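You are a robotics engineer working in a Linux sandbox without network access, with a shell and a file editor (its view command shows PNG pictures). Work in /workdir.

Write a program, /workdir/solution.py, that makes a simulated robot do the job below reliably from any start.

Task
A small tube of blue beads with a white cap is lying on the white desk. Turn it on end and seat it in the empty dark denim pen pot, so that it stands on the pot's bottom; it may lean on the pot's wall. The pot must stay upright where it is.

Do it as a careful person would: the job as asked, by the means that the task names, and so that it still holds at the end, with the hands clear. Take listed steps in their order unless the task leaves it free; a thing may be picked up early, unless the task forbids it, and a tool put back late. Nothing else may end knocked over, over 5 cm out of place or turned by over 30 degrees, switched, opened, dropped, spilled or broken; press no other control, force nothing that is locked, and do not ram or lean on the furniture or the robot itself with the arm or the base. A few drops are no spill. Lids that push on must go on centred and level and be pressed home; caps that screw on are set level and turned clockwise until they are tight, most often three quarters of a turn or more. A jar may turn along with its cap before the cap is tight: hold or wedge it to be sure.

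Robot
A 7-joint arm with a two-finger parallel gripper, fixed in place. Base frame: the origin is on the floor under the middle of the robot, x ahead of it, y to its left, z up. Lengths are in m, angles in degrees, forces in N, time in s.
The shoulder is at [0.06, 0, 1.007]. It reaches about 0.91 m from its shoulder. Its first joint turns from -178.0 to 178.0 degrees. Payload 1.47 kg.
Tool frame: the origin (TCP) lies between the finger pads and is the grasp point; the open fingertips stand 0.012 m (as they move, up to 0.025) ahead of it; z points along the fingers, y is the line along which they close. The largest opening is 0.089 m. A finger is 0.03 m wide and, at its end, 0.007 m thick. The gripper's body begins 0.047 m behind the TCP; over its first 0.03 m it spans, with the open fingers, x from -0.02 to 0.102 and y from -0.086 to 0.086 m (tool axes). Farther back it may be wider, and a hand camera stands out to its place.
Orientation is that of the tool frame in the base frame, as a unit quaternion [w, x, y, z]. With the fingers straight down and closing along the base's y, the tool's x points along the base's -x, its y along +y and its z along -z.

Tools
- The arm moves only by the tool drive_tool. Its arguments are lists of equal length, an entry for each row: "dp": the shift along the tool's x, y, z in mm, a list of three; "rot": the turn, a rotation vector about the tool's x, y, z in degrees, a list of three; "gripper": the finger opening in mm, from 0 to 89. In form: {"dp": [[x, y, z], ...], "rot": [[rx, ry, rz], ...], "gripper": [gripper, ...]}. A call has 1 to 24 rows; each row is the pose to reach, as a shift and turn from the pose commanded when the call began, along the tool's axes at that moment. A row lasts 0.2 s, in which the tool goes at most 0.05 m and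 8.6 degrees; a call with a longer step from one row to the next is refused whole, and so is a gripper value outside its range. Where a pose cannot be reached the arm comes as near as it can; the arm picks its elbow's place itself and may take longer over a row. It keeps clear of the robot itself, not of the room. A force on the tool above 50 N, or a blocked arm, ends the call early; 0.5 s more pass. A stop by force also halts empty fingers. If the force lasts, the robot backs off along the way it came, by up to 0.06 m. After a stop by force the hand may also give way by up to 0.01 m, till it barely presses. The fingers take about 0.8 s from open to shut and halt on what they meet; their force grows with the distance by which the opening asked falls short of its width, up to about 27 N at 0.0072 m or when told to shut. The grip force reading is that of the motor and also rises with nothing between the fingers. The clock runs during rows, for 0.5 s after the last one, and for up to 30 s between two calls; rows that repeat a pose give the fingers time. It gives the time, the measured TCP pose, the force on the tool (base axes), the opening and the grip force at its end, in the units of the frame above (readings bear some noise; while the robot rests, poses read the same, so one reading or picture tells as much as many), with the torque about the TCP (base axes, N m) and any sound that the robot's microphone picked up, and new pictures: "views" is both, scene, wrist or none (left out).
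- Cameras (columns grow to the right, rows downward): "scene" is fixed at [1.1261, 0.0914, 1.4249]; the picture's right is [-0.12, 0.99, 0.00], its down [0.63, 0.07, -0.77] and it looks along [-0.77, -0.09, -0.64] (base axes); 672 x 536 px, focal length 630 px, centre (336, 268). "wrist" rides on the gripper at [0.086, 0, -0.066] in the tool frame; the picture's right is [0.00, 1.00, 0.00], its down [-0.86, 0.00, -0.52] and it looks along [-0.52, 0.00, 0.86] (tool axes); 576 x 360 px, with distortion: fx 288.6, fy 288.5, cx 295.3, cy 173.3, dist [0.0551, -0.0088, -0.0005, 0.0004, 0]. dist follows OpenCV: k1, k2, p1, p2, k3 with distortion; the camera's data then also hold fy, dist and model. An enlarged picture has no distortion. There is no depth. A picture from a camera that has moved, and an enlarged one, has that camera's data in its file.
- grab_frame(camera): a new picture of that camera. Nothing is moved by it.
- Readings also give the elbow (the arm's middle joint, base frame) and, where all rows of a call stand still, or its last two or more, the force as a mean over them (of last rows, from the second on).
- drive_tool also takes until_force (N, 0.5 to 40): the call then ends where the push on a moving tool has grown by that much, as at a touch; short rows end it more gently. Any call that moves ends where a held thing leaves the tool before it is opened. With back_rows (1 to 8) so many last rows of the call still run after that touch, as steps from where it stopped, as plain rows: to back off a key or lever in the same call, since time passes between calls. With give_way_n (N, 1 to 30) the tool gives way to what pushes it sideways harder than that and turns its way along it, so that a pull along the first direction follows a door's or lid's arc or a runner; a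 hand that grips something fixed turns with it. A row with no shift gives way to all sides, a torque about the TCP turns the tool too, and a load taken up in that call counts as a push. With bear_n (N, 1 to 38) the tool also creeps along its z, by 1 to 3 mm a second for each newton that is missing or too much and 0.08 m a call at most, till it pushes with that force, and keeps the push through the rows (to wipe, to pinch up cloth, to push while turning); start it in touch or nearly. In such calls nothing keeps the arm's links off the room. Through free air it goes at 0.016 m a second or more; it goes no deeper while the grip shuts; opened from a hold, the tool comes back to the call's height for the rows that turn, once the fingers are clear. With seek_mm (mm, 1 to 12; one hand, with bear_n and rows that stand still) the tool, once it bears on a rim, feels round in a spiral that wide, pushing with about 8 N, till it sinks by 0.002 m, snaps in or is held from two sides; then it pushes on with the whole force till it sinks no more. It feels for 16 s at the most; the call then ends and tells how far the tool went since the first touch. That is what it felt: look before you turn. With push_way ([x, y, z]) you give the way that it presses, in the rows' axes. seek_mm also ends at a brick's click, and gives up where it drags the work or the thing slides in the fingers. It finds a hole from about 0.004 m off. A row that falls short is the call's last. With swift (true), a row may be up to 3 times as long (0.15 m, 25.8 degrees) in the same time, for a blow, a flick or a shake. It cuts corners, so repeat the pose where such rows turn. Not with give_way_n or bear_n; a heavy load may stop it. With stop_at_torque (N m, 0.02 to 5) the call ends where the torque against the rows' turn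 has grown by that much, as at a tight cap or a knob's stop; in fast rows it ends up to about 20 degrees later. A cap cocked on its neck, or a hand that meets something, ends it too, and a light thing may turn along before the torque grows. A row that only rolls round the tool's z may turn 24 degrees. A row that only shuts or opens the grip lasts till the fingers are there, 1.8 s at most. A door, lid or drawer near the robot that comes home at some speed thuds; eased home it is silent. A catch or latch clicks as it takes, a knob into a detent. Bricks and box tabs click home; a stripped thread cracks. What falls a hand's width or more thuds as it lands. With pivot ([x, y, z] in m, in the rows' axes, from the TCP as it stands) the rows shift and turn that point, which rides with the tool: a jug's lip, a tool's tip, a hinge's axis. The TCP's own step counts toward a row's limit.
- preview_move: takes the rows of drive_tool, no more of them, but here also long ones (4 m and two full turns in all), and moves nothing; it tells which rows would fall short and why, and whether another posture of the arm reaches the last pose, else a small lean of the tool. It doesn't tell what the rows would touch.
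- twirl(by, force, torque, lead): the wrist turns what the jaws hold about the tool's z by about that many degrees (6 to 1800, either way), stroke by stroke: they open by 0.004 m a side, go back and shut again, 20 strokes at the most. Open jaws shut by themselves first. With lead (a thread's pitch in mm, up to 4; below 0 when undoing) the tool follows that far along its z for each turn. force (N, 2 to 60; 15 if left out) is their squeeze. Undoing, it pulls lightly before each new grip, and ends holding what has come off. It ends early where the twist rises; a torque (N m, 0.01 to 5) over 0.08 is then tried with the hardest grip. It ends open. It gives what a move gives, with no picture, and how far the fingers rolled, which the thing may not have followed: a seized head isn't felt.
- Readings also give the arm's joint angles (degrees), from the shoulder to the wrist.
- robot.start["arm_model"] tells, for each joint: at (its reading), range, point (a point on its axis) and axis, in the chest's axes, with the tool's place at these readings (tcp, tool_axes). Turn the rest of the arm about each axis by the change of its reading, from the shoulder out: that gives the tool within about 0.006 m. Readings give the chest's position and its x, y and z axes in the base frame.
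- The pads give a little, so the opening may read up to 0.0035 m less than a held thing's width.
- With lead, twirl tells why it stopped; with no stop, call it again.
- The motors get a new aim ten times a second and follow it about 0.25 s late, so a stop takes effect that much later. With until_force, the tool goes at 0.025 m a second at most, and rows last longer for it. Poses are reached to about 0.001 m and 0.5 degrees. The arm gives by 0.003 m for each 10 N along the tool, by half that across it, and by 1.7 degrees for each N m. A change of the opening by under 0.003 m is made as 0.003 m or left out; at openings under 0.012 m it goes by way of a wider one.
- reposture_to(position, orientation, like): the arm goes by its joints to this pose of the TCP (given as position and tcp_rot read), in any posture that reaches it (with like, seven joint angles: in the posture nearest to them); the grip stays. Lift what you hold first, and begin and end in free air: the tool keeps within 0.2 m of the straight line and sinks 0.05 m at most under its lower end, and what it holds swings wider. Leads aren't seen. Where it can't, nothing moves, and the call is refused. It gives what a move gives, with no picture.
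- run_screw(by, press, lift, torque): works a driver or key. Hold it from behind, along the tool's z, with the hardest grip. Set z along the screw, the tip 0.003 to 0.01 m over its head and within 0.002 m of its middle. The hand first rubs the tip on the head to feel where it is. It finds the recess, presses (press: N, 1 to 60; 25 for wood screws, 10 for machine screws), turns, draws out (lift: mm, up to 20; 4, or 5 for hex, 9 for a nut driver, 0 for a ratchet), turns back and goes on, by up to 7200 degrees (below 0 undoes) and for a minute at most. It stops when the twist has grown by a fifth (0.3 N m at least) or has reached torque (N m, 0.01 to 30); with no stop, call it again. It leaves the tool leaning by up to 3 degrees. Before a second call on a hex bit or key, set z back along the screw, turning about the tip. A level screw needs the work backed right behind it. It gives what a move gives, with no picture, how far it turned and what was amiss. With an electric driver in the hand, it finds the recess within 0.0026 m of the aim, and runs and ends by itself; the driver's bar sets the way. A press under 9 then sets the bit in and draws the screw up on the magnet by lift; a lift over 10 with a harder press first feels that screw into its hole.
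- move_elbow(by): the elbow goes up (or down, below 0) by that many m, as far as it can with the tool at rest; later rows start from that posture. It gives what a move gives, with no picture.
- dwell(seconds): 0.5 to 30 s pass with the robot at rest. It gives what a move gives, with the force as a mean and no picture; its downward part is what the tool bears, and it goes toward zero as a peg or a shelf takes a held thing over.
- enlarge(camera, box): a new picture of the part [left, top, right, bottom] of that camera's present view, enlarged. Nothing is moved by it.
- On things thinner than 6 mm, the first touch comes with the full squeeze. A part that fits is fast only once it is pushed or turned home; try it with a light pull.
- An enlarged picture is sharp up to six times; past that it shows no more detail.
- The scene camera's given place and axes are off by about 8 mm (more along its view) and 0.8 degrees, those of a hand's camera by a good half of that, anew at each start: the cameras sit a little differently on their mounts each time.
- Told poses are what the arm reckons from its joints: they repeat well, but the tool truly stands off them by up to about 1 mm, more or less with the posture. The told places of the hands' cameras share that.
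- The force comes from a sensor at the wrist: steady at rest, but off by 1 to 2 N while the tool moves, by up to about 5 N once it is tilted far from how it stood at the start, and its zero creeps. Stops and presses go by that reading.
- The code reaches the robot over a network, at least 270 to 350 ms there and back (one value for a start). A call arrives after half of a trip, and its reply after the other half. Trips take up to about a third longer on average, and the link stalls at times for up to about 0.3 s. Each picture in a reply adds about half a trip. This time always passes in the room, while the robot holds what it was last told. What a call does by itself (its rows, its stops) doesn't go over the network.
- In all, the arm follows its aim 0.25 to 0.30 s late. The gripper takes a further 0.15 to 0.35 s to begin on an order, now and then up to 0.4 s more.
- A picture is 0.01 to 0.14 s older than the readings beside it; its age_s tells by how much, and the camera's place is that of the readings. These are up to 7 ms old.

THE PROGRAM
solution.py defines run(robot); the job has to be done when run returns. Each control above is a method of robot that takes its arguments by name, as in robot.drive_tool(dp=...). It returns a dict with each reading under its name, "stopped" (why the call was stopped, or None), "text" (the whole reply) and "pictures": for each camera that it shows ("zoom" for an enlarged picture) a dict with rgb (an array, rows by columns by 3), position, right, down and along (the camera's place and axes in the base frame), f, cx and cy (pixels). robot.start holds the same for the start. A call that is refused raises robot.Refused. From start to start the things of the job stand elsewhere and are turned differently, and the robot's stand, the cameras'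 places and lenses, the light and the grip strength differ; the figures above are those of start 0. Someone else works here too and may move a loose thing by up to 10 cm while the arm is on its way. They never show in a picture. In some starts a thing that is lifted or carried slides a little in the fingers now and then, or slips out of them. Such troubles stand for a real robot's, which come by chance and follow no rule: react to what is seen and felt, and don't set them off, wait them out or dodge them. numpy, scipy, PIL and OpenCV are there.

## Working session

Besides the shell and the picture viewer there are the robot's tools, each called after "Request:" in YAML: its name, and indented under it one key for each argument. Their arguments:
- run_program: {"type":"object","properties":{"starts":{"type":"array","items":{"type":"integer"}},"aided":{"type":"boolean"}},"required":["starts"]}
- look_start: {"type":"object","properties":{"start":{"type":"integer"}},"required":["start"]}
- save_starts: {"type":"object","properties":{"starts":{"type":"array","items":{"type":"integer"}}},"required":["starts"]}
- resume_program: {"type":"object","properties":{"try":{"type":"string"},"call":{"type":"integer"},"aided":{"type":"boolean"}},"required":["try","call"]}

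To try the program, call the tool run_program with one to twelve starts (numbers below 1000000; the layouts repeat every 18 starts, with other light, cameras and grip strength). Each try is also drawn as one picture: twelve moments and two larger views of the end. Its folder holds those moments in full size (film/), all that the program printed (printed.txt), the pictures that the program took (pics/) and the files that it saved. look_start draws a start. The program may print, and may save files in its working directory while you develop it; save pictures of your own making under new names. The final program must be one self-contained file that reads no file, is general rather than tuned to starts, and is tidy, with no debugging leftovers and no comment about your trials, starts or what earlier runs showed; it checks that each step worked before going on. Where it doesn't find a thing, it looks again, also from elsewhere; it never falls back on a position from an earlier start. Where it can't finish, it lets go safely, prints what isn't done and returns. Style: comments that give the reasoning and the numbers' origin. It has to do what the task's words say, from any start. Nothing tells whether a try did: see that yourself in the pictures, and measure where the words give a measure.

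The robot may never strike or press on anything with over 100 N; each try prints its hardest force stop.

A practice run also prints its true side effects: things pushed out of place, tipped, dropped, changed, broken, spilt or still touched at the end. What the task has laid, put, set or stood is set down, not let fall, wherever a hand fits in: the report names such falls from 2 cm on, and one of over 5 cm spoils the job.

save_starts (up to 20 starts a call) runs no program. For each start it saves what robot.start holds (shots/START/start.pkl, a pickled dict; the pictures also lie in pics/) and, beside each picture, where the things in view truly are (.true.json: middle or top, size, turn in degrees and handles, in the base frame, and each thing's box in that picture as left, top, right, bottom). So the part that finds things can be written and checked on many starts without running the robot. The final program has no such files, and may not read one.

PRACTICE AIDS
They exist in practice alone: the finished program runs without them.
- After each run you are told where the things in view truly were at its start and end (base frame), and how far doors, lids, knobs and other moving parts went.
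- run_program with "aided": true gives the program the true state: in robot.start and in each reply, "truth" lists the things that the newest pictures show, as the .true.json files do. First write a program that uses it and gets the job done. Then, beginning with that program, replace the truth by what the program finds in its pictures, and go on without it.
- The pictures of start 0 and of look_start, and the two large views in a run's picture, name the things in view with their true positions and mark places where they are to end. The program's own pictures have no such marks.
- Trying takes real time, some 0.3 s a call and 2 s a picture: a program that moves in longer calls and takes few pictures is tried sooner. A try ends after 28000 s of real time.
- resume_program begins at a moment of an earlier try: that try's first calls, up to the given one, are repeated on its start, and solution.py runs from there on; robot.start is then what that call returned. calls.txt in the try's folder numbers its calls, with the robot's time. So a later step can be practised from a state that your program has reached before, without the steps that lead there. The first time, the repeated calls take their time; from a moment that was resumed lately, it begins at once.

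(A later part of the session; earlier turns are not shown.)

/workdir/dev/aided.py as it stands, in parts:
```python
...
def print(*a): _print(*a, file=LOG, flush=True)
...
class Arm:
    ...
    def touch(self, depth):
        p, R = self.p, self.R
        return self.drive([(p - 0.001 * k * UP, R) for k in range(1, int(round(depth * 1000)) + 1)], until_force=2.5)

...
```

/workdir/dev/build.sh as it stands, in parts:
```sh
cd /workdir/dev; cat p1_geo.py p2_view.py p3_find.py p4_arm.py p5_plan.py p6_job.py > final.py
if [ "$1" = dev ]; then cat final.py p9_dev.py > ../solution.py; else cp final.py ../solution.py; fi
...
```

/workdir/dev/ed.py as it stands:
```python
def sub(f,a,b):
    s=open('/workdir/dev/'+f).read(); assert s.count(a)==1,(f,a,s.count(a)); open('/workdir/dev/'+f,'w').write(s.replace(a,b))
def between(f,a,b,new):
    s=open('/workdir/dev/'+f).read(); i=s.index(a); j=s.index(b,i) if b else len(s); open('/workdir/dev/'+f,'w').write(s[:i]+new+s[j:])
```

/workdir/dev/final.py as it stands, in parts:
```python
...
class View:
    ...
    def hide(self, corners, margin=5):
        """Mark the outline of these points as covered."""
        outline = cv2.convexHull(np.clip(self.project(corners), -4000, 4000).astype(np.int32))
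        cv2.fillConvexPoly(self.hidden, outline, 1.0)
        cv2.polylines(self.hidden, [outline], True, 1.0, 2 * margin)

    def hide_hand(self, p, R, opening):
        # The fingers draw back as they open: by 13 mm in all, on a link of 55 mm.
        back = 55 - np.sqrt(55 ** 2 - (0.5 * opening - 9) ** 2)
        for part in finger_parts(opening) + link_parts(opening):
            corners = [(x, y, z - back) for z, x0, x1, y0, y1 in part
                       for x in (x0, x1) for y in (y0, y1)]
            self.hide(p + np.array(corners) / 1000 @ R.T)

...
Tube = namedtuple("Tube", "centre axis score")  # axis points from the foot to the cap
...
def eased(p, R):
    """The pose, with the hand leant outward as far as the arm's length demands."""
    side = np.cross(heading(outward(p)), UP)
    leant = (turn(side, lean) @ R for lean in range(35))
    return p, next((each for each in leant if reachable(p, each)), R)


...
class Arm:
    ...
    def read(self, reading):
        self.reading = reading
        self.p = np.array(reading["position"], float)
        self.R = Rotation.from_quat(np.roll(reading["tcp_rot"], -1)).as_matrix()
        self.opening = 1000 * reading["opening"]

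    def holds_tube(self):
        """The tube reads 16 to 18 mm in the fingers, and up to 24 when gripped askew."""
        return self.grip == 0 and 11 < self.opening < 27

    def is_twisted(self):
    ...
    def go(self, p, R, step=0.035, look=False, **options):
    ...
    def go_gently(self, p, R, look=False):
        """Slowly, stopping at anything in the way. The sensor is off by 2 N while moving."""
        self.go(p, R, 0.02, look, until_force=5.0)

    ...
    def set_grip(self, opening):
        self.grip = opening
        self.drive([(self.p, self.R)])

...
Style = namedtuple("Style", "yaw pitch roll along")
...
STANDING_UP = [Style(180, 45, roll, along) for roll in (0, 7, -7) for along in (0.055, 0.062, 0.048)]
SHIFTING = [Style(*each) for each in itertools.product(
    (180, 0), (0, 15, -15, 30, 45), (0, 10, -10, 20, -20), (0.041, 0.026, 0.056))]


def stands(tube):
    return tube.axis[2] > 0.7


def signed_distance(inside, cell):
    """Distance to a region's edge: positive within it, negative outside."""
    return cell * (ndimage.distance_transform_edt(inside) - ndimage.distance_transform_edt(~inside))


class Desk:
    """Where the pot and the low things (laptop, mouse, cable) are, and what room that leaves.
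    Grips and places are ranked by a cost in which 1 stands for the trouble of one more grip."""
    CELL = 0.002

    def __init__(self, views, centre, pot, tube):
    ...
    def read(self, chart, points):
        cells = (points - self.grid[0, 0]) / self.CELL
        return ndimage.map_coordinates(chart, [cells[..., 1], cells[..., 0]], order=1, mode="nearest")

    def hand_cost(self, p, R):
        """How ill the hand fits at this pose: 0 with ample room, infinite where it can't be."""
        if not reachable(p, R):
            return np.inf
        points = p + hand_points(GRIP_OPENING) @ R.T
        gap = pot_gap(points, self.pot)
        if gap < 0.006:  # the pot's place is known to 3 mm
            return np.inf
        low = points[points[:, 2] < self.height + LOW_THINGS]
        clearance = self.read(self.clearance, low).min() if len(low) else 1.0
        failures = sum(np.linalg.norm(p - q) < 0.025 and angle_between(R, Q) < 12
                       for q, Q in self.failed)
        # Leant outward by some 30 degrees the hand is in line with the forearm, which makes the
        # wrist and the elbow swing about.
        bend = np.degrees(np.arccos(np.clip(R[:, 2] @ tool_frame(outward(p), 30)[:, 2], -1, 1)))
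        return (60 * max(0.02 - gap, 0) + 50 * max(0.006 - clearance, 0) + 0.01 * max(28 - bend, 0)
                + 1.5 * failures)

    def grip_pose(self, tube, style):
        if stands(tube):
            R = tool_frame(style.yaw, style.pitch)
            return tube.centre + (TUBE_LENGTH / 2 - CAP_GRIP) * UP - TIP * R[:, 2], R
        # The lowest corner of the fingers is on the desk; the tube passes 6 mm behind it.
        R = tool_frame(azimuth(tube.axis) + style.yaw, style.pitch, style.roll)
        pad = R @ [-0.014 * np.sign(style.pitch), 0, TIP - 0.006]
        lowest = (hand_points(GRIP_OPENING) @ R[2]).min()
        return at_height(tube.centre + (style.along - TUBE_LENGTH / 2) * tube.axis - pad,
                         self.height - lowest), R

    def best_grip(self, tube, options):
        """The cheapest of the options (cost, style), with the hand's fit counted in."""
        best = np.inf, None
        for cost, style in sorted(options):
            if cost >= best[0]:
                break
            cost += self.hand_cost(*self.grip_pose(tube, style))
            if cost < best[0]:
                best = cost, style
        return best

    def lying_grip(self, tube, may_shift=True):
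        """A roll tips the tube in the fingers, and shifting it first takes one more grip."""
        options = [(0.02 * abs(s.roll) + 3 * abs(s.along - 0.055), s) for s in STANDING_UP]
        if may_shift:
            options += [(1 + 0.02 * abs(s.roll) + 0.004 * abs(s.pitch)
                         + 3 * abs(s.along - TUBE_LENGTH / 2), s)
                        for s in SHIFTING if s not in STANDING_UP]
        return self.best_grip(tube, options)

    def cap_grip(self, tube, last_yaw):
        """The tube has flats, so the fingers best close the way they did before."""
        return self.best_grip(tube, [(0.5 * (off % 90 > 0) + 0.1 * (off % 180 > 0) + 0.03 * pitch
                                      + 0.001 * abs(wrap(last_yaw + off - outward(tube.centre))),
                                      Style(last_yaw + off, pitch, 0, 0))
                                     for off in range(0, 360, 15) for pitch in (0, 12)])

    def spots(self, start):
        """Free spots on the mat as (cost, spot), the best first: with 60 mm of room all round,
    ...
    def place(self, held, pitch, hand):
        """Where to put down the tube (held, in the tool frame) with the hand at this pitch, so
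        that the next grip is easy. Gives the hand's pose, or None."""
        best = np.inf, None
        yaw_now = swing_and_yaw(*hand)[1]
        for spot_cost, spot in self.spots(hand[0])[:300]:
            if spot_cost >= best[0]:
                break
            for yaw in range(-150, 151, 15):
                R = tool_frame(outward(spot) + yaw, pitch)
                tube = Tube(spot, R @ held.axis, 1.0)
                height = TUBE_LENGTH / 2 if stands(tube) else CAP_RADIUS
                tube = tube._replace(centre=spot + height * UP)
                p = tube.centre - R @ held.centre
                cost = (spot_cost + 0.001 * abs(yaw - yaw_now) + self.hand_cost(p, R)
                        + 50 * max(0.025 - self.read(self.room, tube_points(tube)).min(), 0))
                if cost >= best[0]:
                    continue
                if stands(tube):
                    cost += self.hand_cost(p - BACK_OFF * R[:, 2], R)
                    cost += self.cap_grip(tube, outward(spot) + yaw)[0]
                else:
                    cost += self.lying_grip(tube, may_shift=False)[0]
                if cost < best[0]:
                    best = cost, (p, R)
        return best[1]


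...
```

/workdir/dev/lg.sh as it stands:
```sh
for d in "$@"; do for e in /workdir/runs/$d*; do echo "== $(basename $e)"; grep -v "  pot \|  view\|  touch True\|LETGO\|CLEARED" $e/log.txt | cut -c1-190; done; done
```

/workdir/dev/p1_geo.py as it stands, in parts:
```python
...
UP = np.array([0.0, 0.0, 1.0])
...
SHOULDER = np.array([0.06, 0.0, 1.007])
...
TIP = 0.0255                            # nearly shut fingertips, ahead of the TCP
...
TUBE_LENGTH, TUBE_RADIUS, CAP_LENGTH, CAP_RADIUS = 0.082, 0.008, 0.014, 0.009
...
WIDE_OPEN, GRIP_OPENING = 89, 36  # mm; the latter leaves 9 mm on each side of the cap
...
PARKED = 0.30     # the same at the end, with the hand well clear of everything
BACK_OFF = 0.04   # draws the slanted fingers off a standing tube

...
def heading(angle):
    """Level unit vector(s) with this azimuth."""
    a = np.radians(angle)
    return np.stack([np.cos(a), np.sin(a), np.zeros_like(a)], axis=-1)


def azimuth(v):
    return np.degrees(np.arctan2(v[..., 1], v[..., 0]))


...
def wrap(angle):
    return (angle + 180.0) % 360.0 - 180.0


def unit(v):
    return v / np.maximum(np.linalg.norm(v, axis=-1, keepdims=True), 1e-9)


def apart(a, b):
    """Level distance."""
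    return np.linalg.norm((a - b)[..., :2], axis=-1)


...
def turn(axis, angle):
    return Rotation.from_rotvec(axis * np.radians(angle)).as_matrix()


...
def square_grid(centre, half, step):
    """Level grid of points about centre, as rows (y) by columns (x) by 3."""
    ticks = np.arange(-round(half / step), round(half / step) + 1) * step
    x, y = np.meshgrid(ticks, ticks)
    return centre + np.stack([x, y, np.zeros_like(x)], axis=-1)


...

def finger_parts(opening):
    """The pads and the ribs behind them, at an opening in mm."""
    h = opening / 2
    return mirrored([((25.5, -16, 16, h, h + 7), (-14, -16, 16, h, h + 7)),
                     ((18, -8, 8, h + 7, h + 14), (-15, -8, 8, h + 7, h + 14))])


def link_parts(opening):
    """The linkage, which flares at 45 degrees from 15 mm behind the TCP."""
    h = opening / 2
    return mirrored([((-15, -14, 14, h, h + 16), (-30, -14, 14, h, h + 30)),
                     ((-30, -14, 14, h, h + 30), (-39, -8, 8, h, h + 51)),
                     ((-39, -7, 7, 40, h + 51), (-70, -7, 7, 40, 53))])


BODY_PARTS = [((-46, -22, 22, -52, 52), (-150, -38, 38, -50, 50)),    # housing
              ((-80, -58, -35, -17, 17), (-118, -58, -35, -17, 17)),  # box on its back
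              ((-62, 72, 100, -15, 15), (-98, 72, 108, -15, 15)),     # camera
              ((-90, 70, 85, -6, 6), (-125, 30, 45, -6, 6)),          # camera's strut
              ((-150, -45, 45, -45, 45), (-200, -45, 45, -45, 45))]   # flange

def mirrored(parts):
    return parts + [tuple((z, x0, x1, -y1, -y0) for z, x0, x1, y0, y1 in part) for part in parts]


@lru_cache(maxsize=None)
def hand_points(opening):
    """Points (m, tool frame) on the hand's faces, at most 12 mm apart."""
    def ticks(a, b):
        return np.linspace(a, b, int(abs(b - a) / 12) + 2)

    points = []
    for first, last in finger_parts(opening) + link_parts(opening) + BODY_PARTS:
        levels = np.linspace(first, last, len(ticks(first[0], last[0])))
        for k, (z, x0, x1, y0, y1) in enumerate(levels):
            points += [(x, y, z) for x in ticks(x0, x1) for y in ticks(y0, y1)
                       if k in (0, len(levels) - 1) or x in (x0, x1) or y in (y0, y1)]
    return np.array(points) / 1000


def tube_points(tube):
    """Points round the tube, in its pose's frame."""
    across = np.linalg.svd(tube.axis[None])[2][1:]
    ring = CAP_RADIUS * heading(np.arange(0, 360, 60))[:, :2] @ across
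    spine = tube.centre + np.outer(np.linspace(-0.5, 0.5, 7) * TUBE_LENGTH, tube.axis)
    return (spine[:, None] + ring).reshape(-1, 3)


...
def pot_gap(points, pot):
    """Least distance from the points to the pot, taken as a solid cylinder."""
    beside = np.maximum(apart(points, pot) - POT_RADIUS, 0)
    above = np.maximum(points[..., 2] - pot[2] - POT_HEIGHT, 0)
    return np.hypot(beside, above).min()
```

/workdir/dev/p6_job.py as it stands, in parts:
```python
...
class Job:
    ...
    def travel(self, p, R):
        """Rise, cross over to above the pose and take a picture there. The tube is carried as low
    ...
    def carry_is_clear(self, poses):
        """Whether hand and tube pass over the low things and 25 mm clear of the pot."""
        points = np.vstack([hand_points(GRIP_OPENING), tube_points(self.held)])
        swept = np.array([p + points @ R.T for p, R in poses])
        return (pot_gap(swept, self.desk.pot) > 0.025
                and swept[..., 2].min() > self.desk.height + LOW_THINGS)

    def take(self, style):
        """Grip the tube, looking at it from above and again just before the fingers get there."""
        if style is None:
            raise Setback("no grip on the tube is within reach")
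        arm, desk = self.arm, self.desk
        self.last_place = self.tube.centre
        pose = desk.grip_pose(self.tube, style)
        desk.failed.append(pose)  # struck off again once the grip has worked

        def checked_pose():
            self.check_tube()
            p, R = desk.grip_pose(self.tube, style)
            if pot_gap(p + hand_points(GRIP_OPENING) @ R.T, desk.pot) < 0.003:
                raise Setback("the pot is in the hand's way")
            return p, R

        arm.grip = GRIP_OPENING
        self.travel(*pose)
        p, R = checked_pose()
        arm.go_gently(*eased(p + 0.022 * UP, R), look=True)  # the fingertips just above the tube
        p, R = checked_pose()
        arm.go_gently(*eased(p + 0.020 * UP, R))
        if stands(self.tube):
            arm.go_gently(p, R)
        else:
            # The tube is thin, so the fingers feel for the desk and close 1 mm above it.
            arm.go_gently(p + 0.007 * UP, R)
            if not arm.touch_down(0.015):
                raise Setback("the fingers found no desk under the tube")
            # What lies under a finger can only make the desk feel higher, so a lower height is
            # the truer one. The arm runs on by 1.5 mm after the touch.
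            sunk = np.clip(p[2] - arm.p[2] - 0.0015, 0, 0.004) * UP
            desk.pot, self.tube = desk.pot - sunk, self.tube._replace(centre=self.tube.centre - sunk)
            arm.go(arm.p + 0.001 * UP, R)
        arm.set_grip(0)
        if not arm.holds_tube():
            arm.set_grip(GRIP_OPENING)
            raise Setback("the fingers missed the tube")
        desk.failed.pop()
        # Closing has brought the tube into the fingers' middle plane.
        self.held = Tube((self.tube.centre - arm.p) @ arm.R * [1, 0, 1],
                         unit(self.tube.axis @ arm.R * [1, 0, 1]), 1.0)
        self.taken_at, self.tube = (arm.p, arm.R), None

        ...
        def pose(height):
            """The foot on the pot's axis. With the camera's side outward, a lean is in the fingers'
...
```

```bash
cd /workdir && cp dev/final.py dev/final_v2.py && python3 - <<'E'
exec(open('dev/ed.py').read())
between('p1_geo.py',"def finger_parts(opening):","BODY_PARTS = ",'''def draw_back(opening):
    """How far (mm) the fingers stand back at this opening: they swing on links of 55 mm."""
    return 55 - np.sqrt(55 ** 2 - (opening / 2 - 9) ** 2)


def finger_parts(opening):
    """Both pads, the ribs behind them and the linkage, which flares at 45 degrees."""
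    h = opening / 2
    parts = [((25.5, -16, 16, h, h + 7), (-14, -16, 16, h, h + 7)),
             ((18, -8, 8, h + 7, h + 14), (-15, -8, 8, h + 7, h + 14)),
             ((-15, -14, 14, h, h + 16), (-30, -14, 14, h, h + 30)),
             ((-30, -14, 14, h, h + 30), (-39, -8, 8, h, h + 51)),
             ((-39, -7, 7, 40, h + 51), (-70, -7, 7, 40, 53))]
    return [[(z - draw_back(opening), x0, x1, side * y0, side * y1) for z, x0, x1, y0, y1 in part]
            for part in parts for side in (1, -1)]


''')
between('p1_geo.py',"def mirrored(parts):","@lru_cache",'')
sub('p1_geo.py',"finger_parts(opening) + link_parts(opening) + BODY_PARTS","finger_parts(opening) + BODY_PARTS")
between('p2_view.py',"        # The fingers draw back as they open","            self.hide(p + np.array(corners)",'''        for part in finger_parts(opening):
            corners = [(x, y, z) for z, x0, x1, y0, y1 in part for x in (x0, x1) for y in (y0, y1)]
''')
sub('p4_arm.py','''        """The tube reads 16 to 18 mm in the fingers, and up to 24 when gripped askew."""
        return self.grip == 0 and 11 < self.opening < 27
''','''        """The tube reads 16 to 18 mm in the fingers, up to 24 when gripped askew, and its length
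        less the pads' give when held by its ends."""
        return self.grip == 0 and (11 < self.opening < 27 or 76 < self.opening < 86)
''')
between('p5_plan.py',"SHIFTING = [","def signed_distance",'''SHIFTING = [Style(*each) for each in itertools.product(
    (180, 0), (0, 15, -15, 30, 45), (0, 10, -10, 20, -20), (0.041, 0.026, 0.056))]
# For a tube so close alongside something that no finger fits in between. The wide open hand
# spans its length with only 3 mm to spare at each end, so this is the last choice.
BY_ITS_ENDS = [Style(yaw, pitch, 0, TUBE_LENGTH / 2)
               for yaw in (90, -90) for pitch in (0, 15, -15, 25, -25, 35, -32, 45, 55)]


def stands(tube):
    return tube.axis[2] > 0.7


def opening_for(tube, R):
    """The opening (mm) with which the hand, turned like this, goes round the tube."""
    return WIDE_OPEN if abs(tube.axis @ R[:, 1]) > 0.7 else GRIP_OPENING


''')
sub('p5_plan.py','''    def hand_cost(self, p, R):
        """How ill the hand fits at this pose: 0 with ample room, infinite where it can't be."""''','''    def hand_cost(self, tube, p, R):
        """How ill the hand fits round the tube at this pose: 0 with ample room, infinite where
        it can't be.""" '''.rstrip())
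sub('p5_plan.py',"points = p + hand_points(GRIP_OPENING) @ R.T","points = p + hand_points(opening_for(tube, R)) @ R.T")
sub('p5_plan.py','''        pad = R @ [-0.014 * np.sign(style.pitch), 0, TIP - 0.006]
        lowest = (hand_points(GRIP_OPENING) @ R[2]).min()
''','''        opening = opening_for(tube, R)
        pad = R @ [-0.011 * np.sign(style.pitch), 0, TIP - draw_back(opening) / 1000 - 0.006]
        lowest = (hand_points(opening) @ R[2]).min()
''')
sub('p5_plan.py',"the tube passes 6 mm behind it.","the tube's axis passes some 5 mm\n        # inside both of that corner's edges.")
sub('p5_plan.py',"self.hand_cost(*self.grip_pose(tube, style))","self.hand_cost(tube, *self.grip_pose(tube, style))")
sub('p5_plan.py',"self.hand_cost(p, R)\n","self.hand_cost(tube, p, R)\n")
sub('p5_plan.py',"self.hand_cost(p - BACK_OFF","self.hand_cost(tube, p - BACK_OFF")
sub('p5_plan.py',"""                        for s in SHIFTING if s not in STANDING_UP]
""","""                        for s in SHIFTING if s not in STANDING_UP]
            options += [(1.8 + 0.004 * abs(s.pitch), s) for s in BY_ITS_ENDS]
""")
sub('p6_job.py',"""        points = np.vstack([hand_points(GRIP_OPENING), tube_points(self.held)])
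""","""        points = np.vstack([hand_points(opening_for(self.held, np.eye(3))), tube_points(self.held)])
""")
sub('p6_job.py',"""        desk.failed.append(pose)  # struck off again once the grip has worked
""","""        desk.failed.append(pose)  # struck off again once the grip has worked
        opening = opening_for(self.tube, pose[1])
        by_ends = opening == WIDE_OPEN
""")
sub('p6_job.py',"pot_gap(p + hand_points(GRIP_OPENING) @ R.T, desk.pot)","pot_gap(p + hand_points(opening) @ R.T, desk.pot)")
sub('p6_job.py',"""        arm.grip = GRIP_OPENING
        self.travel(*pose)""","""        arm.grip = opening
        self.travel(*pose)""")
sub('p6_job.py',"""            # the truer one. The arm runs on by 1.5 mm after the touch.
            sunk = np.clip(p[2] - arm.p[2] - 0.0015, 0, 0.004) * UP
""","""            # the truer one. The arm runs on by 1 mm after the touch.
            sunk = np.clip(p[2] - arm.p[2] - 0.001, 0, 0.004) * UP
""")
sub('p6_job.py',"""            arm.go(arm.p + 0.001 * UP, R)
        arm.set_grip(0)
        if not arm.holds_tube():
            arm.set_grip(GRIP_OPENING)
""","""            advance = draw_back(opening) - draw_back(1000 * TUBE_LENGTH) if by_ends else 0
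            arm.go(arm.p + 0.001 * UP - advance / 1000 * R[:, 2], R)
        arm.set_grip(0)
        if not arm.holds_tube():
            arm.set_grip(opening)
""")
sub('p6_job.py',"""        # Closing has brought the tube into the fingers' middle plane.
""","""        # Closing has centred the tube between the pads and squared it to them.
""")
sub('p6_job.py',"unit(self.tube.axis @ arm.R * [1, 0, 1]), 1.0)","unit(self.tube.axis @ arm.R * ([0, 1, 0] if by_ends else [1, 0, 1])), 1.0)")
sub('p6_job.py',"""        arm.set_grip(GRIP_OPENING)
        if stands(tube):
            arm.go_gently(arm.p - BACK_OFF * arm.R[:, 2], arm.R)
""","""        arm.set_grip(opening_for(tube, arm.R))
        arm.go_gently(*eased(arm.p + BACK_OFF * (-arm.R[:, 2] if stands(tube) else UP), arm.R))
""")
sub('p1_geo.py',"# draws the slanted fingers off a standing tube","# draws the fingers off the tube")
E
bash dev/build.sh; cat > dev/cov.py <<'E'
# coverage of the grip planner over tube poses on the mat, with true obstacles
exec(open('dev/load.py').read())
import json
rng=np.random.default_rng(int(sys.argv[1]) if len(sys.argv)>1 else 0)
def layout(k):
    for f in glob.glob('shots/%d/pics/*scene*.true.json'%k):
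        d=json.load(open(f)); d=d if isinstance(d,list) else d['things']
        return {t['name']:t for t in d}
LAY=[]
MATS={ (0.594,0.484):-43,(0.629,0.449):-43,(0.594,0.413):-43,(0.558,0.449):-43,(0.762,-0.028):-89}
LAY=[((0.495,0.439),(0.594,0.484)),((0.565,0.364),(0.594,0.484)),((0.616,0.328),(0.629,0.449)),((0.731,-0.08),(0.762,-0.028)),((0.631,0.334),(0.594,0.413)),((0.567,0.341),(0.594,0.413)),((0.503,0.458),(0.558,0.449)),((0.471,0.52),(0.594,0.484)),((0.578,0.371),(0.558,0.449)),((0.604,0.412),(0.629,0.449))]
def box_sd(P,c,size,yaw):
    l=(P-c)[...,:2]@np.column_stack([heading(yaw)[:2],heading(yaw+90)[:2]])
    q=np.abs(l)-np.array(size)/2
    return np.linalg.norm(np.maximum(q,0),axis=-1)+np.minimum(q.max(axis=-1),0)
def world(k):
    pot,mat=LAY[k]; yaw=MATS[mat]; pot=np.array([*pot,0.742]); mat=np.array([*mat,0.742])
    T=turn(UP,yaw+43)
    lap=mat+T@[0.113,0.118,0]; mouse=mat+T@[0.09,-0.183,0]
    sd_l=lambda P: box_sd(P,lap,(0.344,0.244),yaw-4)
    sd_m=lambda P: box_sd(P,mouse,(0.052,0.09),yaw+13)-0.005
    d=Desk.__new__(Desk); d.pot=pot; d.failed=[]; d.grid=square_grid(pot,0.36,Desk.CELL)
    low=np.minimum(sd_l(d.grid),sd_m(d.grid))
    front=(d.grid-mat)@heading(yaw+90)+0.1475+0.01
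    d.clearance=np.minimum(low-0.004,front); d.room=np.minimum(d.clearance,-box_sd(d.grid,mat,(0.57,0.295),yaw))
    def true_clear(P):
        h=P[:,2]-0.742
        return min(np.hypot(np.maximum(sd_l(P),0),np.maximum(h-0.028,0)).min(),np.hypot(np.maximum(sd_m(P),0),np.maximum(h-0.034,0)).min())
    return d,true_clear,lambda P: box_sd(P,mat,(0.57,0.295),yaw)
if __name__=='__main__':
  from collections import Counter
  for standing in (False,True):
    C=Counter(); bad=[]
    for k in range(len(LAY)):
        d,true_clear,sd_mat=world(k); n=0
        while n<(60 if not standing else 100):
            c=d.pot+np.append(rng.uniform(-0.22,0.22,2),0)
            t=Tube(c+0.041*UP,UP,1) if standing else Tube(c+0.009*UP,heading(rng.uniform(0,360)),1)
            P=tube_points(t)
            if apart(c,d.pot)>0.22 or sd_mat(P).max()>0 or pot_gap(P,d.pot)<0.001 or true_clear(P)<0.001: continue
            n+=1; d.failed=[]
            for attempt in range(6):
                cost,s=d.cap_grip(t,rng.uniform(0,360)) if standing else d.lying_grip(t)
                if s is None: res='none'; break
                p,R=d.grip_pose(t,s)
                H=p+hand_points(opening_for(t,R))@R.T
                if true_clear(H)>0.0005 and H[:,2].min()>0.7415:
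                    res=('stand' if s in STANDING_UP else 'ends' if s in BY_ITS_ENDS else 'shift')+('' if attempt==0 else '+retry'); break
                d.failed.append((p,R))
            else: res='blocked'
            C[res]+=1
            if res in('none','blocked'): bad.append((res,k,'potgap %.0f low %.0f reach %.2f rel %.0f'%(1000*pot_gap(P,d.pot),1000*true_clear(P),apart(c,SHOULDER),wrap(azimuth(t.axis)-azimuth(c-d.pot)))))
    print(standing,C)
    for b in bad: print('  ',b)
E
time python3 dev/cov.py
```

```text
1154 final.py
False Counter({'shift': 310, 'stand': 196, 'none': 33, 'blocked': 31, 'shift+retry': 14, 'ends': 12, 'ends+retry': 4})
   ('none', 0, 'potgap 1 low 97 reach 0.64 rel -124')
   ('blocked', 0, 'potgap 99 low 3 reach 0.75 rel 122')
   ('blocked', 0, 'potgap 107 low 8 reach 0.75 rel -46')
   ('none', 0, 'potgap 4 low 17 reach 0.70 rel -178')
   ('blocked', 1, 'potgap 23 low 17 reach 0.72 rel -24')
   ('blocked', 1, 'potgap 139 low 3 reach 0.75 rel -148')
   ('none', 1, 'potgap 1 low 41 reach 0.67 rel 69')
   ('blocked', 1, 'potgap 90 low 14 reach 0.76 rel 136')
   ('none', 1, 'potgap 2 low 25 reach 0.68 rel 118')
   ('blocked', 1, 'potgap 133 low 11 reach 0.82 rel 38')
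   ('blocked', 1, 'potgap 28 low 5 reach 0.72 rel 5')
   ('none', 1, 'potgap 9 low 82 reach 0.64 rel -107')
   ('blocked', 1, 'potgap 21 low 13 reach 0.72 rel -5')
   ('none', 2, 'potgap 13 low 16 reach 0.71 rel 98')
   ('blocked', 2, 'potgap 129 low 19 reach 0.73 rel -80')
   ('none', 2, 'potgap 4 low 52 reach 0.70 rel -112')
   ('blocked', 2, 'potgap 104 low 3 reach 0.75 rel -140')
   ('blocked', 2, 'potgap 72 low 12 reach 0.74 rel 57')
   ('none', 2, 'potgap 2 low 20 reach 0.72 rel -43')
   ('none', 2, 'potgap 42 low 7 reach 0.74 rel -97')
   ('blocked', 3, 'potgap 37 low 3 reach 0.71 rel -100')
   ('blocked', 3, 'potgap 9 low 6 reach 0.71 rel -179')
   ('none', 3, 'potgap 8 low 64 reach 0.65 rel -60')
   ('none', 3, 'potgap 20 low 15 reach 0.69 rel 100')
   ('blocked', 4, 'potgap 1 low 12 reach 0.69 rel 26')
   ('none', 4, 'potgap 2 low 15 reach 0.62 rel -57')
   ('blocked', 4, 'potgap 6 low 1 reach 0.66 rel -88')
   ('blocked', 4, 'potgap 11 low 15 reach 0.72 rel 3')
   ('none', 4, 'potgap 7 low 20 reach 0.61 rel -65')
   ('none', 5, 'potgap 19 low 20 reach 0.67 rel 92')
   ('none', 5, 'potgap 7 low 28 reach 0.67 rel 114')
   ('blocked', 5, 'potgap 58 low 4 reach 0.72 rel 148')
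   ('none', 5, 'potgap 29 low 5 reach 0.68 rel 102')
   ('blocked', 5, 'potgap 57 low 8 reach 0.72 rel 136')
   ('none', 5, 'potgap 13 low 34 reach 0.66 rel -106')
   ('blocked', 5, 'potgap 103 low 7 reach 0.74 rel 145')
   ('none', 6, 'potgap 8 low 41 reach 0.63 rel -61')
   ('blocked', 6, 'potgap 38 low 7 reach 0.70 rel -146')
   ('none', 6, 'potgap 10 low 74 reach 0.60 rel 115')
   ('blocked', 6, 'potgap 115 low 5 reach 0.62 rel -50')
   ('none', 6, 'potgap 1 low 21 reach 0.66 rel 62')
   ('none', 7, 'potgap 8 low 8 reach 0.73 rel 128')
   ('blocked', 7, 'potgap 27 low 4 reach 0.76 rel -5')
   ('none', 7, 'potgap 15 low 34 reach 0.71 rel 118')
   ('blocked', 7, 'potgap 32 low 10 reach 0.76 rel 5')
   ('blocked', 7, 'potgap 21 low 3 reach 0.75 rel -16')
   ('none', 7, 'potgap 20 low 13 reach 0.71 rel 76')
   ('none', 7, 'potgap 14 low 21 reach 0.70 rel -123')
   ('none', 7, 'potgap 11 low 10 reach 0.74 rel -1')
   ('none', 7, 'potgap 2 low 37 reach 0.70 rel 88')
   ('none', 8, 'potgap 3 low 3 reach 0.67 rel -79')
   ('none', 8, 'potgap 4 low 95 reach 0.59 rel -75')
   ('none', 8, 'potgap 14 low 5 reach 0.70 rel 115')
   ('blocked', 8, 'potgap 110 low 11 reach 0.69 rel -154')
   ('blocked', 8, 'potgap 115 low 8 reach 0.81 rel -136')
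   ('blocked', 8, 'potgap 78 low 2 reach 0.69 rel 7')
   ('blocked', 8, 'potgap 6 low 18 reach 0.60 rel -79')
   ('none', 8, 'potgap 8 low 3 reach 0.70 rel -90')
   ('none', 9, 'potgap 5 low 51 reach 0.68 rel -78')
   ('blocked', 9, 'potgap 44 low 8 reach 0.74 rel -143')
   ('blocked', 9, 'potgap 107 low 9 reach 0.75 rel 15')
   ('none', 9, 'potgap 5 low 21 reach 0.72 rel -71')
   ('blocked', 9, 'potgap 138 low 16 reach 0.80 rel 146')
   ('none', 9, 'potgap 12 low 7 reach 0.75 rel 50')
True Counter({'shift': 848, 'none': 152})
   ('none', 0, 'potgap 2 low 172 reach 0.58 rel -177')
   ('none', 0, 'potgap 168 low 17 reach 0.78 rel -94')
   ('none', 1, 'potgap 6 low 117 reach 0.64 rel -114')
   ('none', 1, 'potgap 2 low 88 reach 0.67 rel -68')
   ('none', 1, 'potgap 169 low 36 reach 0.82 rel -4')
   ('none', 1, 'potgap 5 low 113 reach 0.64 rel -109')
   ('none', 1, 'potgap 168 low 37 reach 0.78 rel 14')
   ('none', 1, 'potgap 137 low 15 reach 0.79 rel -4')
   ('none', 1, 'potgap 162 low 40 reach 0.80 rel 3')
   ('none', 1, 'potgap 11 low 77 reach 0.68 rel -58')
   ('none', 1, 'potgap 128 low 13 reach 0.78 rel -3')
   ('none', 1, 'potgap 134 low 6 reach 0.79 rel -6')
   ('none', 1, 'potgap 169 low 38 reach 0.78 rel 14')
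   ('none', 2, 'potgap 131 low 16 reach 0.79 rel 14')
   ('none', 2, 'potgap 129 low 20 reach 0.80 rel 7')
   ('none', 2, 'potgap 2 low 74 reach 0.69 rel -57')
   ('none', 2, 'potgap 159 low 49 reach 0.78 rel 27')
   ('none', 2, 'potgap 164 low 54 reach 0.83 rel 5')
   ('none', 2, 'potgap 160 low 46 reach 0.81 rel 12')
   ('none', 2, 'potgap 5 low 42 reach 0.63 rel 77')
   ('none', 2, 'potgap 160 low 50 reach 0.78 rel 26')
   ('none', 2, 'potgap 169 low 56 reach 0.80 rel 20')
   ('none', 2, 'potgap 108 low 14 reach 0.78 rel 4')
   ('none', 2, 'potgap 164 low 57 reach 0.83 rel 3')
   ('none', 2, 'potgap 158 low 48 reach 0.79 rel 24')
   ('none', 2, 'potgap 163 low 55 reach 0.83 rel 1')
   ('none', 2, 'potgap 168 low 55 reach 0.81 rel 19')
   ('none', 2, 'potgap 2 low 133 reach 0.62 rel -149')
   ('none', 2, 'potgap 140 low 7 reach 0.83 rel -12')
   ('none', 2, 'potgap 3 low 31 reach 0.69 rel 8')
   ('none', 2, 'potgap 154 low 41 reach 0.81 rel 11')
   ('none', 2, 'potgap 150 low 39 reach 0.78 rel 22')
   ('none', 2, 'potgap 4 low 129 reach 0.60 rel -175')
   ('none', 2, 'potgap 84 low 13 reach 0.77 rel -10')
   ('none', 3, 'potgap 15 low 17 reach 0.72 rel -45')
   ('none', 3, 'potgap 7 low 35 reach 0.70 rel 79')
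   ('none', 3, 'potgap 2 low 44 reach 0.69 rel -68')
   ('none', 3, 'potgap 16 low 15 reach 0.72 rel -43')
   ('none', 3, 'potgap 138 low 41 reach 0.78 rel 71')
   ('none', 3, 'potgap 7 low 57 reach 0.68 rel -82')
   ('none', 3, 'potgap 6 low 17 reach 0.72 rel 40')
   ('none', 3, 'potgap 111 low 24 reach 0.77 rel 65')
   ('none', 3, 'potgap 16 low 14 reach 0.73 rel 47')
   ('none', 3, 'potgap 122 low 17 reach 0.80 rel 55')
   ('none', 3, 'potgap 154 low 52 reach 0.78 rel 72')
   ('none', 3, 'potgap 137 low 43 reach 0.80 rel 62')
   ('none', 3, 'potgap 9 low 51 reach 0.65 rel 130')
   ('none', 3, 'potgap 155 low 28 reach 0.84 rel 49')
   ('none', 3, 'potgap 168 low 73 reach 0.81 rel 67')
   ('none', 3, 'potgap 167 low 47 reach 0.84 rel 52')
   ('none', 3, 'potgap 157 low 24 reach 0.85 rel 46')
   ('none', 3, 'potgap 164 low 69 reach 0.80 rel 67')
   ('none', 3, 'potgap 4 low 7 reach 0.73 rel 10')
   ('none', 3, 'potgap 123 low 39 reach 0.77 rel 68')
   ('none', 3, 'potgap 130 low 13 reach 0.82 rel 50')
   ('none', 3, 'potgap 159 low 67 reach 0.81 rel 65')
   ('none', 3, 'potgap 8 low 91 reach 0.64 rel -118')
   ('none', 3, 'potgap 163 low 55 reach 0.83 rel 58')
   ('none', 3, 'potgap 155 low 47 reach 0.78 rel 75')
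   ('none', 4, 'potgap 136 low 44 reach 0.82 rel 2')
   ('none', 4, 'potgap 106 low 42 reach 0.78 rel 14')
   ('none', 4, 'potgap 9 low 4 reach 0.67 rel 53')
   ('none', 4, 'potgap 94 low 30 reach 0.77 rel 12')
   ('none', 4, 'potgap 9 low 42 reach 0.62 rel 104')
   ('none', 4, 'potgap 112 low 44 reach 0.77 rel 21')
   ('none', 4, 'potgap 139 low 74 reach 0.80 rel 16')
   ('none', 4, 'potgap 22 low 20 reach 0.71 rel 19')
   ('none', 4, 'potgap 168 low 96 reach 0.83 rel 14')
   ('none', 4, 'potgap 115 low 43 reach 0.77 rel 23')
   ('none', 4, 'potgap 128 low 20 reach 0.83 rel -5')
   ('none', 4, 'potgap 139 low 67 reach 0.79 rel 21')
   ('none', 4, 'potgap 146 low 27 reach 0.85 rel -7')
   ('none', 4, 'potgap 109 low 2 reach 0.81 rel -8')
   ('none', 4, 'potgap 117 low 25 reach 0.81 rel -0')
   ('none', 4, 'potgap 137 low 6 reach 0.84 rel -13')
   ('none', 4, 'potgap 3 low 48 reach 0.62 rel 109')
   ('none', 4, 'potgap 9 low 10 reach 0.70 rel 27')
   ('none', 4, 'potgap 8 low 75 reach 0.64 rel -149')
   ('none', 4, 'potgap 140 low 54 reach 0.82 rel 5')
   ('none', 4, 'potgap 129 low 12 reach 0.83 rel -9')
   ('none', 4, 'potgap 137 low 70 reach 0.80 rel 18')
   ('none', 4, 'potgap 152 low 74 reach 0.83 rel 10')
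   ('none', 4, 'potgap 9 low 74 reach 0.60 rel 135')
   ('none', 4, 'potgap 7 low 21 reach 0.70 rel 17')
   ('none', 4, 'potgap 145 low 70 reach 0.79 rel 23')
   ('none', 5, 'potgap 9 low 42 reach 0.67 rel -31')
   ('none', 5, 'potgap 158 low 34 reach 0.77 rel 12')
   ('none', 5, 'potgap 154 low 23 reach 0.77 rel 9')
   ('none', 5, 'potgap 169 low 17 reach 0.80 rel 2')
   ('none', 5, 'potgap 147 low 4 reach 0.78 rel 3')
   ('none', 5, 'potgap 169 low 38 reach 0.78 rel 10')
   ('none', 5, 'potgap 2 low 70 reach 0.61 rel 56')
   ('none', 5, 'potgap 11 low 53 reach 0.67 rel -5')
   ('none', 5, 'potgap 9 low 86 reach 0.62 rel -118')
   ('none', 5, 'potgap 2 low 55 reach 0.65 rel -72')
   ('none', 5, 'potgap 7 low 60 reach 0.65 rel 21')
   ('none', 6, 'potgap 149 low 17 reach 0.78 rel -97')
   ('none', 6, 'potgap 9 low 123 reach 0.58 rel 121')
   ('none', 6, 'potgap 156 low 1 reach 0.80 rel -88')
   ('none', 6, 'potgap 4 low 106 reach 0.60 rel 94')
   ('none', 6, 'potgap 8 low 10 reach 0.69 rel -27')
   ('none', 6, 'potgap 146 low 20 reach 0.77 rel -100')
   ('none', 7, 'potgap 9 low 38 reach 0.72 rel -44')
   ('none', 7, 'potgap 116 low 29 reach 0.81 rel -84')
   ('none', 7, 'potgap 2 low 144 reach 0.61 rel 108')
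   ('none', 7, 'potgap 169 low 42 reach 0.87 rel -77')
   ('none', 7, 'potgap 4 low 73 reach 0.68 rel 21')
   ('none', 7, 'potgap 9 low 152 reach 0.61 rel 162')
   ('none', 7, 'potgap 132 low 85 reach 0.78 rel -105')
   ('none', 7, 'potgap 20 low 44 reach 0.71 rel -4')
   ('none', 7, 'potgap 15 low 53 reach 0.72 rel -90')
   ('none', 7, 'potgap 104 low 35 reach 0.79 rel -91')
   ('none', 7, 'potgap 2 low 147 reach 0.61 rel 119')
   ('none', 7, 'potgap 146 low 16 reach 0.85 rel -72')
   ('none', 7, 'potgap 15 low 39 reach 0.72 rel -16')
   ('none', 7, 'potgap 164 low 24 reach 0.87 rel -72')
   ('none', 7, 'potgap 1 low 104 reach 0.65 rel 54')
   ('none', 7, 'potgap 166 low 29 reach 0.87 rel -73')
   ('none', 7, 'potgap 103 low 59 reach 0.77 rel -103')
   ('none', 7, 'potgap 127 low 78 reach 0.78 rel -104')
   ('none', 7, 'potgap 153 low 22 reach 0.86 rel -73')
   ('none', 7, 'potgap 8 low 148 reach 0.62 rel 167')
   ('none', 7, 'potgap 147 low 24 reach 0.85 rel -75')
   ('none', 7, 'potgap 89 low 26 reach 0.78 rel -91')
   ('none', 7, 'potgap 122 low 21 reach 0.82 rel -79')
   ('none', 8, 'potgap 11 low 47 reach 0.66 rel -110')
   ('none', 8, 'potgap 5 low 23 reach 0.68 rel -73')
   ('none', 8, 'potgap 10 low 11 reach 0.70 rel -49')
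   ('none', 8, 'potgap 6 low 32 reach 0.67 rel -90')
   ('none', 8, 'potgap 131 low 11 reach 0.80 rel -5')
   ('none', 8, 'potgap 162 low 18 reach 0.83 rel -9')
   ('none', 8, 'potgap 131 low 7 reach 0.80 rel -6')
   ('none', 8, 'potgap 152 low 47 reach 0.80 rel 4')
   ('none', 8, 'potgap 5 low 17 reach 0.69 rel -52')
   ('none', 8, 'potgap 136 low 7 reach 0.81 rel -8')
   ('none', 8, 'potgap 9 low 76 reach 0.58 rel 122')
   ('none', 8, 'potgap 114 low 10 reach 0.78 rel -0')
   ('none', 9, 'potgap 9 low 67 reach 0.69 rel -124')
   ('none', 9, 'potgap 15 low 12 reach 0.75 rel -28')
   ('none', 9, 'potgap 1 low 28 reach 0.73 rel -65')
   ('none', 9, 'potgap 161 low 26 reach 0.82 rel 19')
   ('none', 9, 'potgap 145 low 7 reach 0.82 rel 16')
   ('none', 9, 'potgap 8 low 39 reach 0.73 rel 7')
   ('none', 9, 'potgap 135 low 13 reach 0.79 rel 24')
   ('none', 9, 'potgap 11 low 121 reach 0.63 rel 179')
   ('none', 9, 'potgap 163 low 1 reach 0.85 rel 7')
   ('none', 9, 'potgap 1 low 91 reach 0.66 rel -150')
   ('none', 9, 'potgap 8 low 132 reach 0.63 rel 121')
   ('none', 9, 'potgap 134 low 5 reach 0.77 rel 32')
   ('none', 9, 'potgap 13 low 15 reach 0.74 rel -60')
   ('none', 9, 'potgap 162 low 26 reach 0.80 rel 26')
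   ('none', 9, 'potgap 122 low 17 reach 0.78 rel 26')
real	0m14.104s
user	0m13.959s
sys	0m0.216s
```

```bash
cd /workdir && grep -h "truly, at the start" -r runs/*/printed.txt | head -2; python3 - <<'E'
import json,glob
for k in range(18):
    f=glob.glob('shots/%d/pics/*scene*.true.json'%k)[0]
    d=json.load(open(f)); d=d if isinstance(d,list) else d['things']
    d={t['name'][:4]:t for t in d}
    print(k,[(n,d[n]['centre'][:2],d[n]['yaw']) for n in ('tube','deni','desk') if n in d])
E
for r in 22 24; do bash dev/lg.sh 012_start$r | grep -v "UNFOLD\|take:" | cut -c1-150 | head -9; done
```

```text
0 [('tube', [0.68, 0.065], 95.0), ('deni', [0.686, -0.085], 82.0)]
1 [('tube', [0.527, 0.528], 31.0), ('deni', [0.513, 0.417], -25.0)]
2 [('tube', [0.506, 0.557], 70.0), ('deni', [0.593, 0.446], 40.0)]
3 [('tube', [0.336, 0.578], -127.0), ('deni', [0.495, 0.438], -172.0)]
4 [('tube', [0.482, 0.48], -70.0), ('deni', [0.578, 0.371], 146.0)]
5 [('tube', [0.404, 0.483], 31.0), ('deni', [0.494, 0.373], -24.0)]
6 [('tube', [0.49, 0.535], 24.0), ('deni', [0.568, 0.378], -132.0)]
7 [('tube', [0.445, 0.514], 34.0), ('deni', [0.52, 0.422], -56.0)]
8 [('tube', [0.503, 0.452], 51.0), ('deni', [0.604, 0.412], 51.0)]
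9 [('tube', [0.358, 0.481], -14.0), ('deni', [0.52, 0.428], 95.0)]
10 [('tube', [0.493, 0.465], -53.0), ('deni', [0.565, 0.364], 63.0)]
11 [('tube', [0.49, 0.421], 165.0), ('deni', [0.616, 0.328], 124.0)]
12 [('tube', [0.75, 0.046], 30.0), ('deni', [0.731, -0.08], 13.0)]
13 [('tube', [0.448, 0.413], -140.0), ('deni', [0.631, 0.334], -127.0)]
14 [('tube', [0.372, 0.543], -179.0), ('deni', [0.505, 0.445], 102.0)]
15 [('tube', [0.494, 0.427], 111.0), ('deni', [0.567, 0.341], 117.0)]
16 [('tube', [0.412, 0.431], -126.0), ('deni', [0.503, 0.458], -47.0), ('desk', [0.559, 0.448], -43.0)]
17 [('tube', [0.325, 0.571], 23.0), ('deni', [0.471, 0.52], 176.0)]
== 012_start22
SURVEY desk 0.7430 mount [-4.3 -2.9 -3.1] [-0.1   0.21 -0.12] pot [0.5775 0.3695 0.743 ] tube [0.4804 0.4786 0.752 ] yaw 19 z 0.00 sc 0.90 cpu 9.6
  check [0.4801 0.4783 0.752 ] yaw 20 z 0.00 sc 0.87 
   ! check_tube: the tube is not where it was
SEARCH False [0.4398 0.4463 0.752 ] yaw 18 z 0.00 sc 0.84  cpu 0.7
  check [0.4395 0.4466 0.752 ] yaw 19 z 0.00 sc 0.88 
  check [0.4395 0.4457 0.752 ] yaw 19 z 0.00 sc 0.81 
TAKE (0.0, 0.0, 0.0, 0.041) open 16.0 held [0.0005 0.     0.0162] [ 1.     -0.     -0.0023]
  place (array([0.4598, 0.4306, 0.7682]), 60) cpu 0.5
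== 012_start24
SURVEY desk 0.7435 mount [ 0.5 -0.5  3.5] [ 0.37 -0.24  0.11] pot [0.5685 0.3778 0.7435] tube [0.49   0.5344 0.7525] yaw 114 z 0.00 sc 0.89 cpu 7.3
  check [0.4909 0.5334 0.7525] yaw 114 z 0.00 sc 0.82 
   ! check_tube: the tube is not where it was
SEARCH False [0.578  0.5014 0.7525] yaw 119 z 0.00 sc 0.80  cpu 0.6
  check [0.5777 0.5014 0.7525] yaw 119 z 0.00 sc 0.83 
  check [0.5777 0.5021 0.7525] yaw 118 z 0.00 sc 0.80 
TAKE (0.0, 15.0, 0.0, 0.056) open 15.9 held [-0.0279  0.      0.0122] [ 0.9639 -0.      0.2661]
  place (array([0.4795, 0.501 , 0.7715]), 88) cpu 0.1
```

```bash
cd /workdir && cat > dev/cov2.py <<'E'
import sys
src=open('dev/cov.py').read().split("if __name__")[0]
exec(src)
from collections import Counter
A,B,C_,D_,E_=(0.594,0.484),(0.629,0.449),(0.594,0.413),(0.558,0.449),(0.762,-0.028)
ST=[((0.68,0.065),95,(0.686,-0.085),(0.712,-0.028)),((0.527,0.528),31,(0.513,0.417),A),((0.506,0.557),70,(0.593,0.446),A),((0.336,0.578),-127,(0.495,0.438),A),
((0.482,0.48),-70,(0.578,0.371),D_),((0.404,0.483),31,(0.494,0.373),D_),((0.49,0.535),24,(0.568,0.378),A),((0.445,0.514),34,(0.52,0.422),A),((0.503,0.452),51,(0.604,0.412),B),
((0.358,0.481),-14,(0.52,0.428),D_),((0.493,0.465),-53,(0.565,0.364),A),((0.49,0.421),165,(0.616,0.328),B),((0.75,0.046),30,(0.731,-0.08),E_),((0.448,0.413),-140,(0.631,0.334),C_),
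((0.372,0.543),-179,(0.505,0.445),A),((0.494,0.427),111,(0.567,0.341),C_),((0.412,0.431),-126,(0.503,0.458),D_),((0.325,0.571),23,(0.471,0.52),A)]
MATS[(0.712,-0.028)]=-89
LAY[:]=[(s[2],s[3]) for s in ST]
def samples(kind,N=25):
    rng=np.random.default_rng(1)
    for k,st in enumerate(ST):
        d,true_clear,sd_mat=world(k); c0=np.array([*st[0],0.742]); spot=d.spots(c0)[0][1]; n=0; tries=0
        while n<N and tries<2000:
            tries+=1
            off=heading(rng.uniform(0,360))
            if kind=='moved': t=Tube(c0+off*rng.uniform(0.03,0.1)+0.009*UP,heading(st[1]+90+rng.uniform(-5,5)),1)
            elif kind=='slip':
                a,b=[(c0,spot),(spot,(spot+d.pot)/2)][n%2]
                t=Tube(a+(b-a)*rng.uniform()+off*rng.uniform(0.0,0.09)+0.009*UP,heading(rng.uniform(0,360)),1)
            else: t=Tube(spot+off*rng.uniform(0.03,0.1)+0.041*UP,UP,1)
            P=tube_points(t)
            if sd_mat(P).max()>0.005 or pot_gap(P,d.pot)<0.001 or true_clear(P)<0.001: continue
            n+=1; yield k,d,true_clear,t
def evaluate(kinds=('moved','slip','standing'),show=0):
  for kind in kinds:
    C=Counter(); bad=[]
    for k,d,true_clear,t in samples(kind):
        d.failed=[]; P=tube_points(t)
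        for attempt in range(6):
            cost,s=d.cap_grip(t,37.) if stands(t) else d.lying_grip(t)
            if s is None: res='none'; break
            p,R=d.grip_pose(t,s)
            H=p+hand_points(OPEN(t,R,s))@R.T
            if true_clear(H)>0.0005 and H[:,2].min()>0.7415:
                res=KIND(s)+('' if attempt==0 else '+retry'); break
            d.failed.append((p,R))
        else: res='blocked'
        C[res]+=1
        if res in('none','blocked'): bad.append('%s L%d pot %.0f low %.0f reach %.2f rel %.0f'%(res,k,1000*pot_gap(P,d.pot),1000*true_clear(P),apart(t.centre,SHOULDER),wrap(azimuth(t.axis)-azimuth(t.centre-d.pot))))
    print(kind,dict(C))
    if show: print('    '+'\n    '.join(bad[:show]))
OPEN=lambda t,R,s: opening_for(t,R)
KIND=lambda s:'stand' if s in STANDING_UP else 'ends' if s in BY_ITS_ENDS else 'shift'
if __name__=='__main__':
    evaluate()
    print('-- more alongs, pitches, rolls')
    SHIFTING=[Style(*each) for each in itertools.product((180,0),(0,15,-15,-30,30,45,58),(0,10,-10,20,-20),(0.041,0.026,0.056,0.008,0.074))]
    evaluate()
    print('-- narrower'); GRIP_OPENING=26
    evaluate(show=14)
E
time python3 dev/cov2.py
```

```text
moved {'shift': 228, 'stand': 200, 'ends': 8, 'shift+retry': 3, 'none': 9, 'blocked': 2}
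slip {'shift': 259, 'stand': 171, 'ends': 8, 'blocked': 2, 'none': 9, 'shift+retry': 1}
standing {'shift': 432, 'none': 18}
-- more alongs, pitches, rolls
moved {'shift': 242, 'stand': 199, 'shift+retry': 1, 'ends': 3, 'blocked': 1, 'none': 4}
slip {'shift': 273, 'stand': 171, 'shift+retry': 2, 'blocked': 1, 'ends': 2, 'none': 1}
standing {'shift': 432, 'none': 18}
-- narrower
moved {'shift': 241, 'stand': 201, 'shift+retry': 3, 'ends': 2, 'none': 3}
    none L15 pot 3 low 41 reach 0.63 rel 100
    none L15 pot 11 low 20 reach 0.65 rel 112
    none L15 pot 8 low 35 reach 0.64 rel 106
slip {'shift': 271, 'stand': 177, 'blocked': 1, 'none': 1}
    blocked L0 pot 4 low 21 reach 0.63 rel 88
    none L14 pot 10 low 30 reach 0.69 rel -58
standing {'shift': 430, 'none': 20}
    none L0 pot 11 low 58 reach 0.63 rel -89
    none L0 pot 13 low 93 reach 0.59 rel -124
    none L1 pot 8 low 114 reach 0.64 rel -110
    none L3 pot 9 low 122 reach 0.64 rel -119
    none L3 pot 9 low 141 reach 0.62 rel -138
    none L8 pot 9 low 62 reach 0.69 rel -119
    none L9 pot 8 low 119 reach 0.59 rel 177
    none L10 pot 9 low 152 reach 0.59 rel -166
    none L11 pot 5 low 129 reach 0.60 rel -176
    none L11 pot 3 low 131 reach 0.61 rel -167
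    none L12 pot 12 low 109 reach 0.63 rel -136
    none L12 pot 4 low 84 reach 0.65 rel -111
    none L13 pot 2 low 77 reach 0.63 rel -153
    none L15 pot 9 low 64 reach 0.64 rel -95
real	0m29.107s
user	0m28.736s
sys	0m0.548s
```

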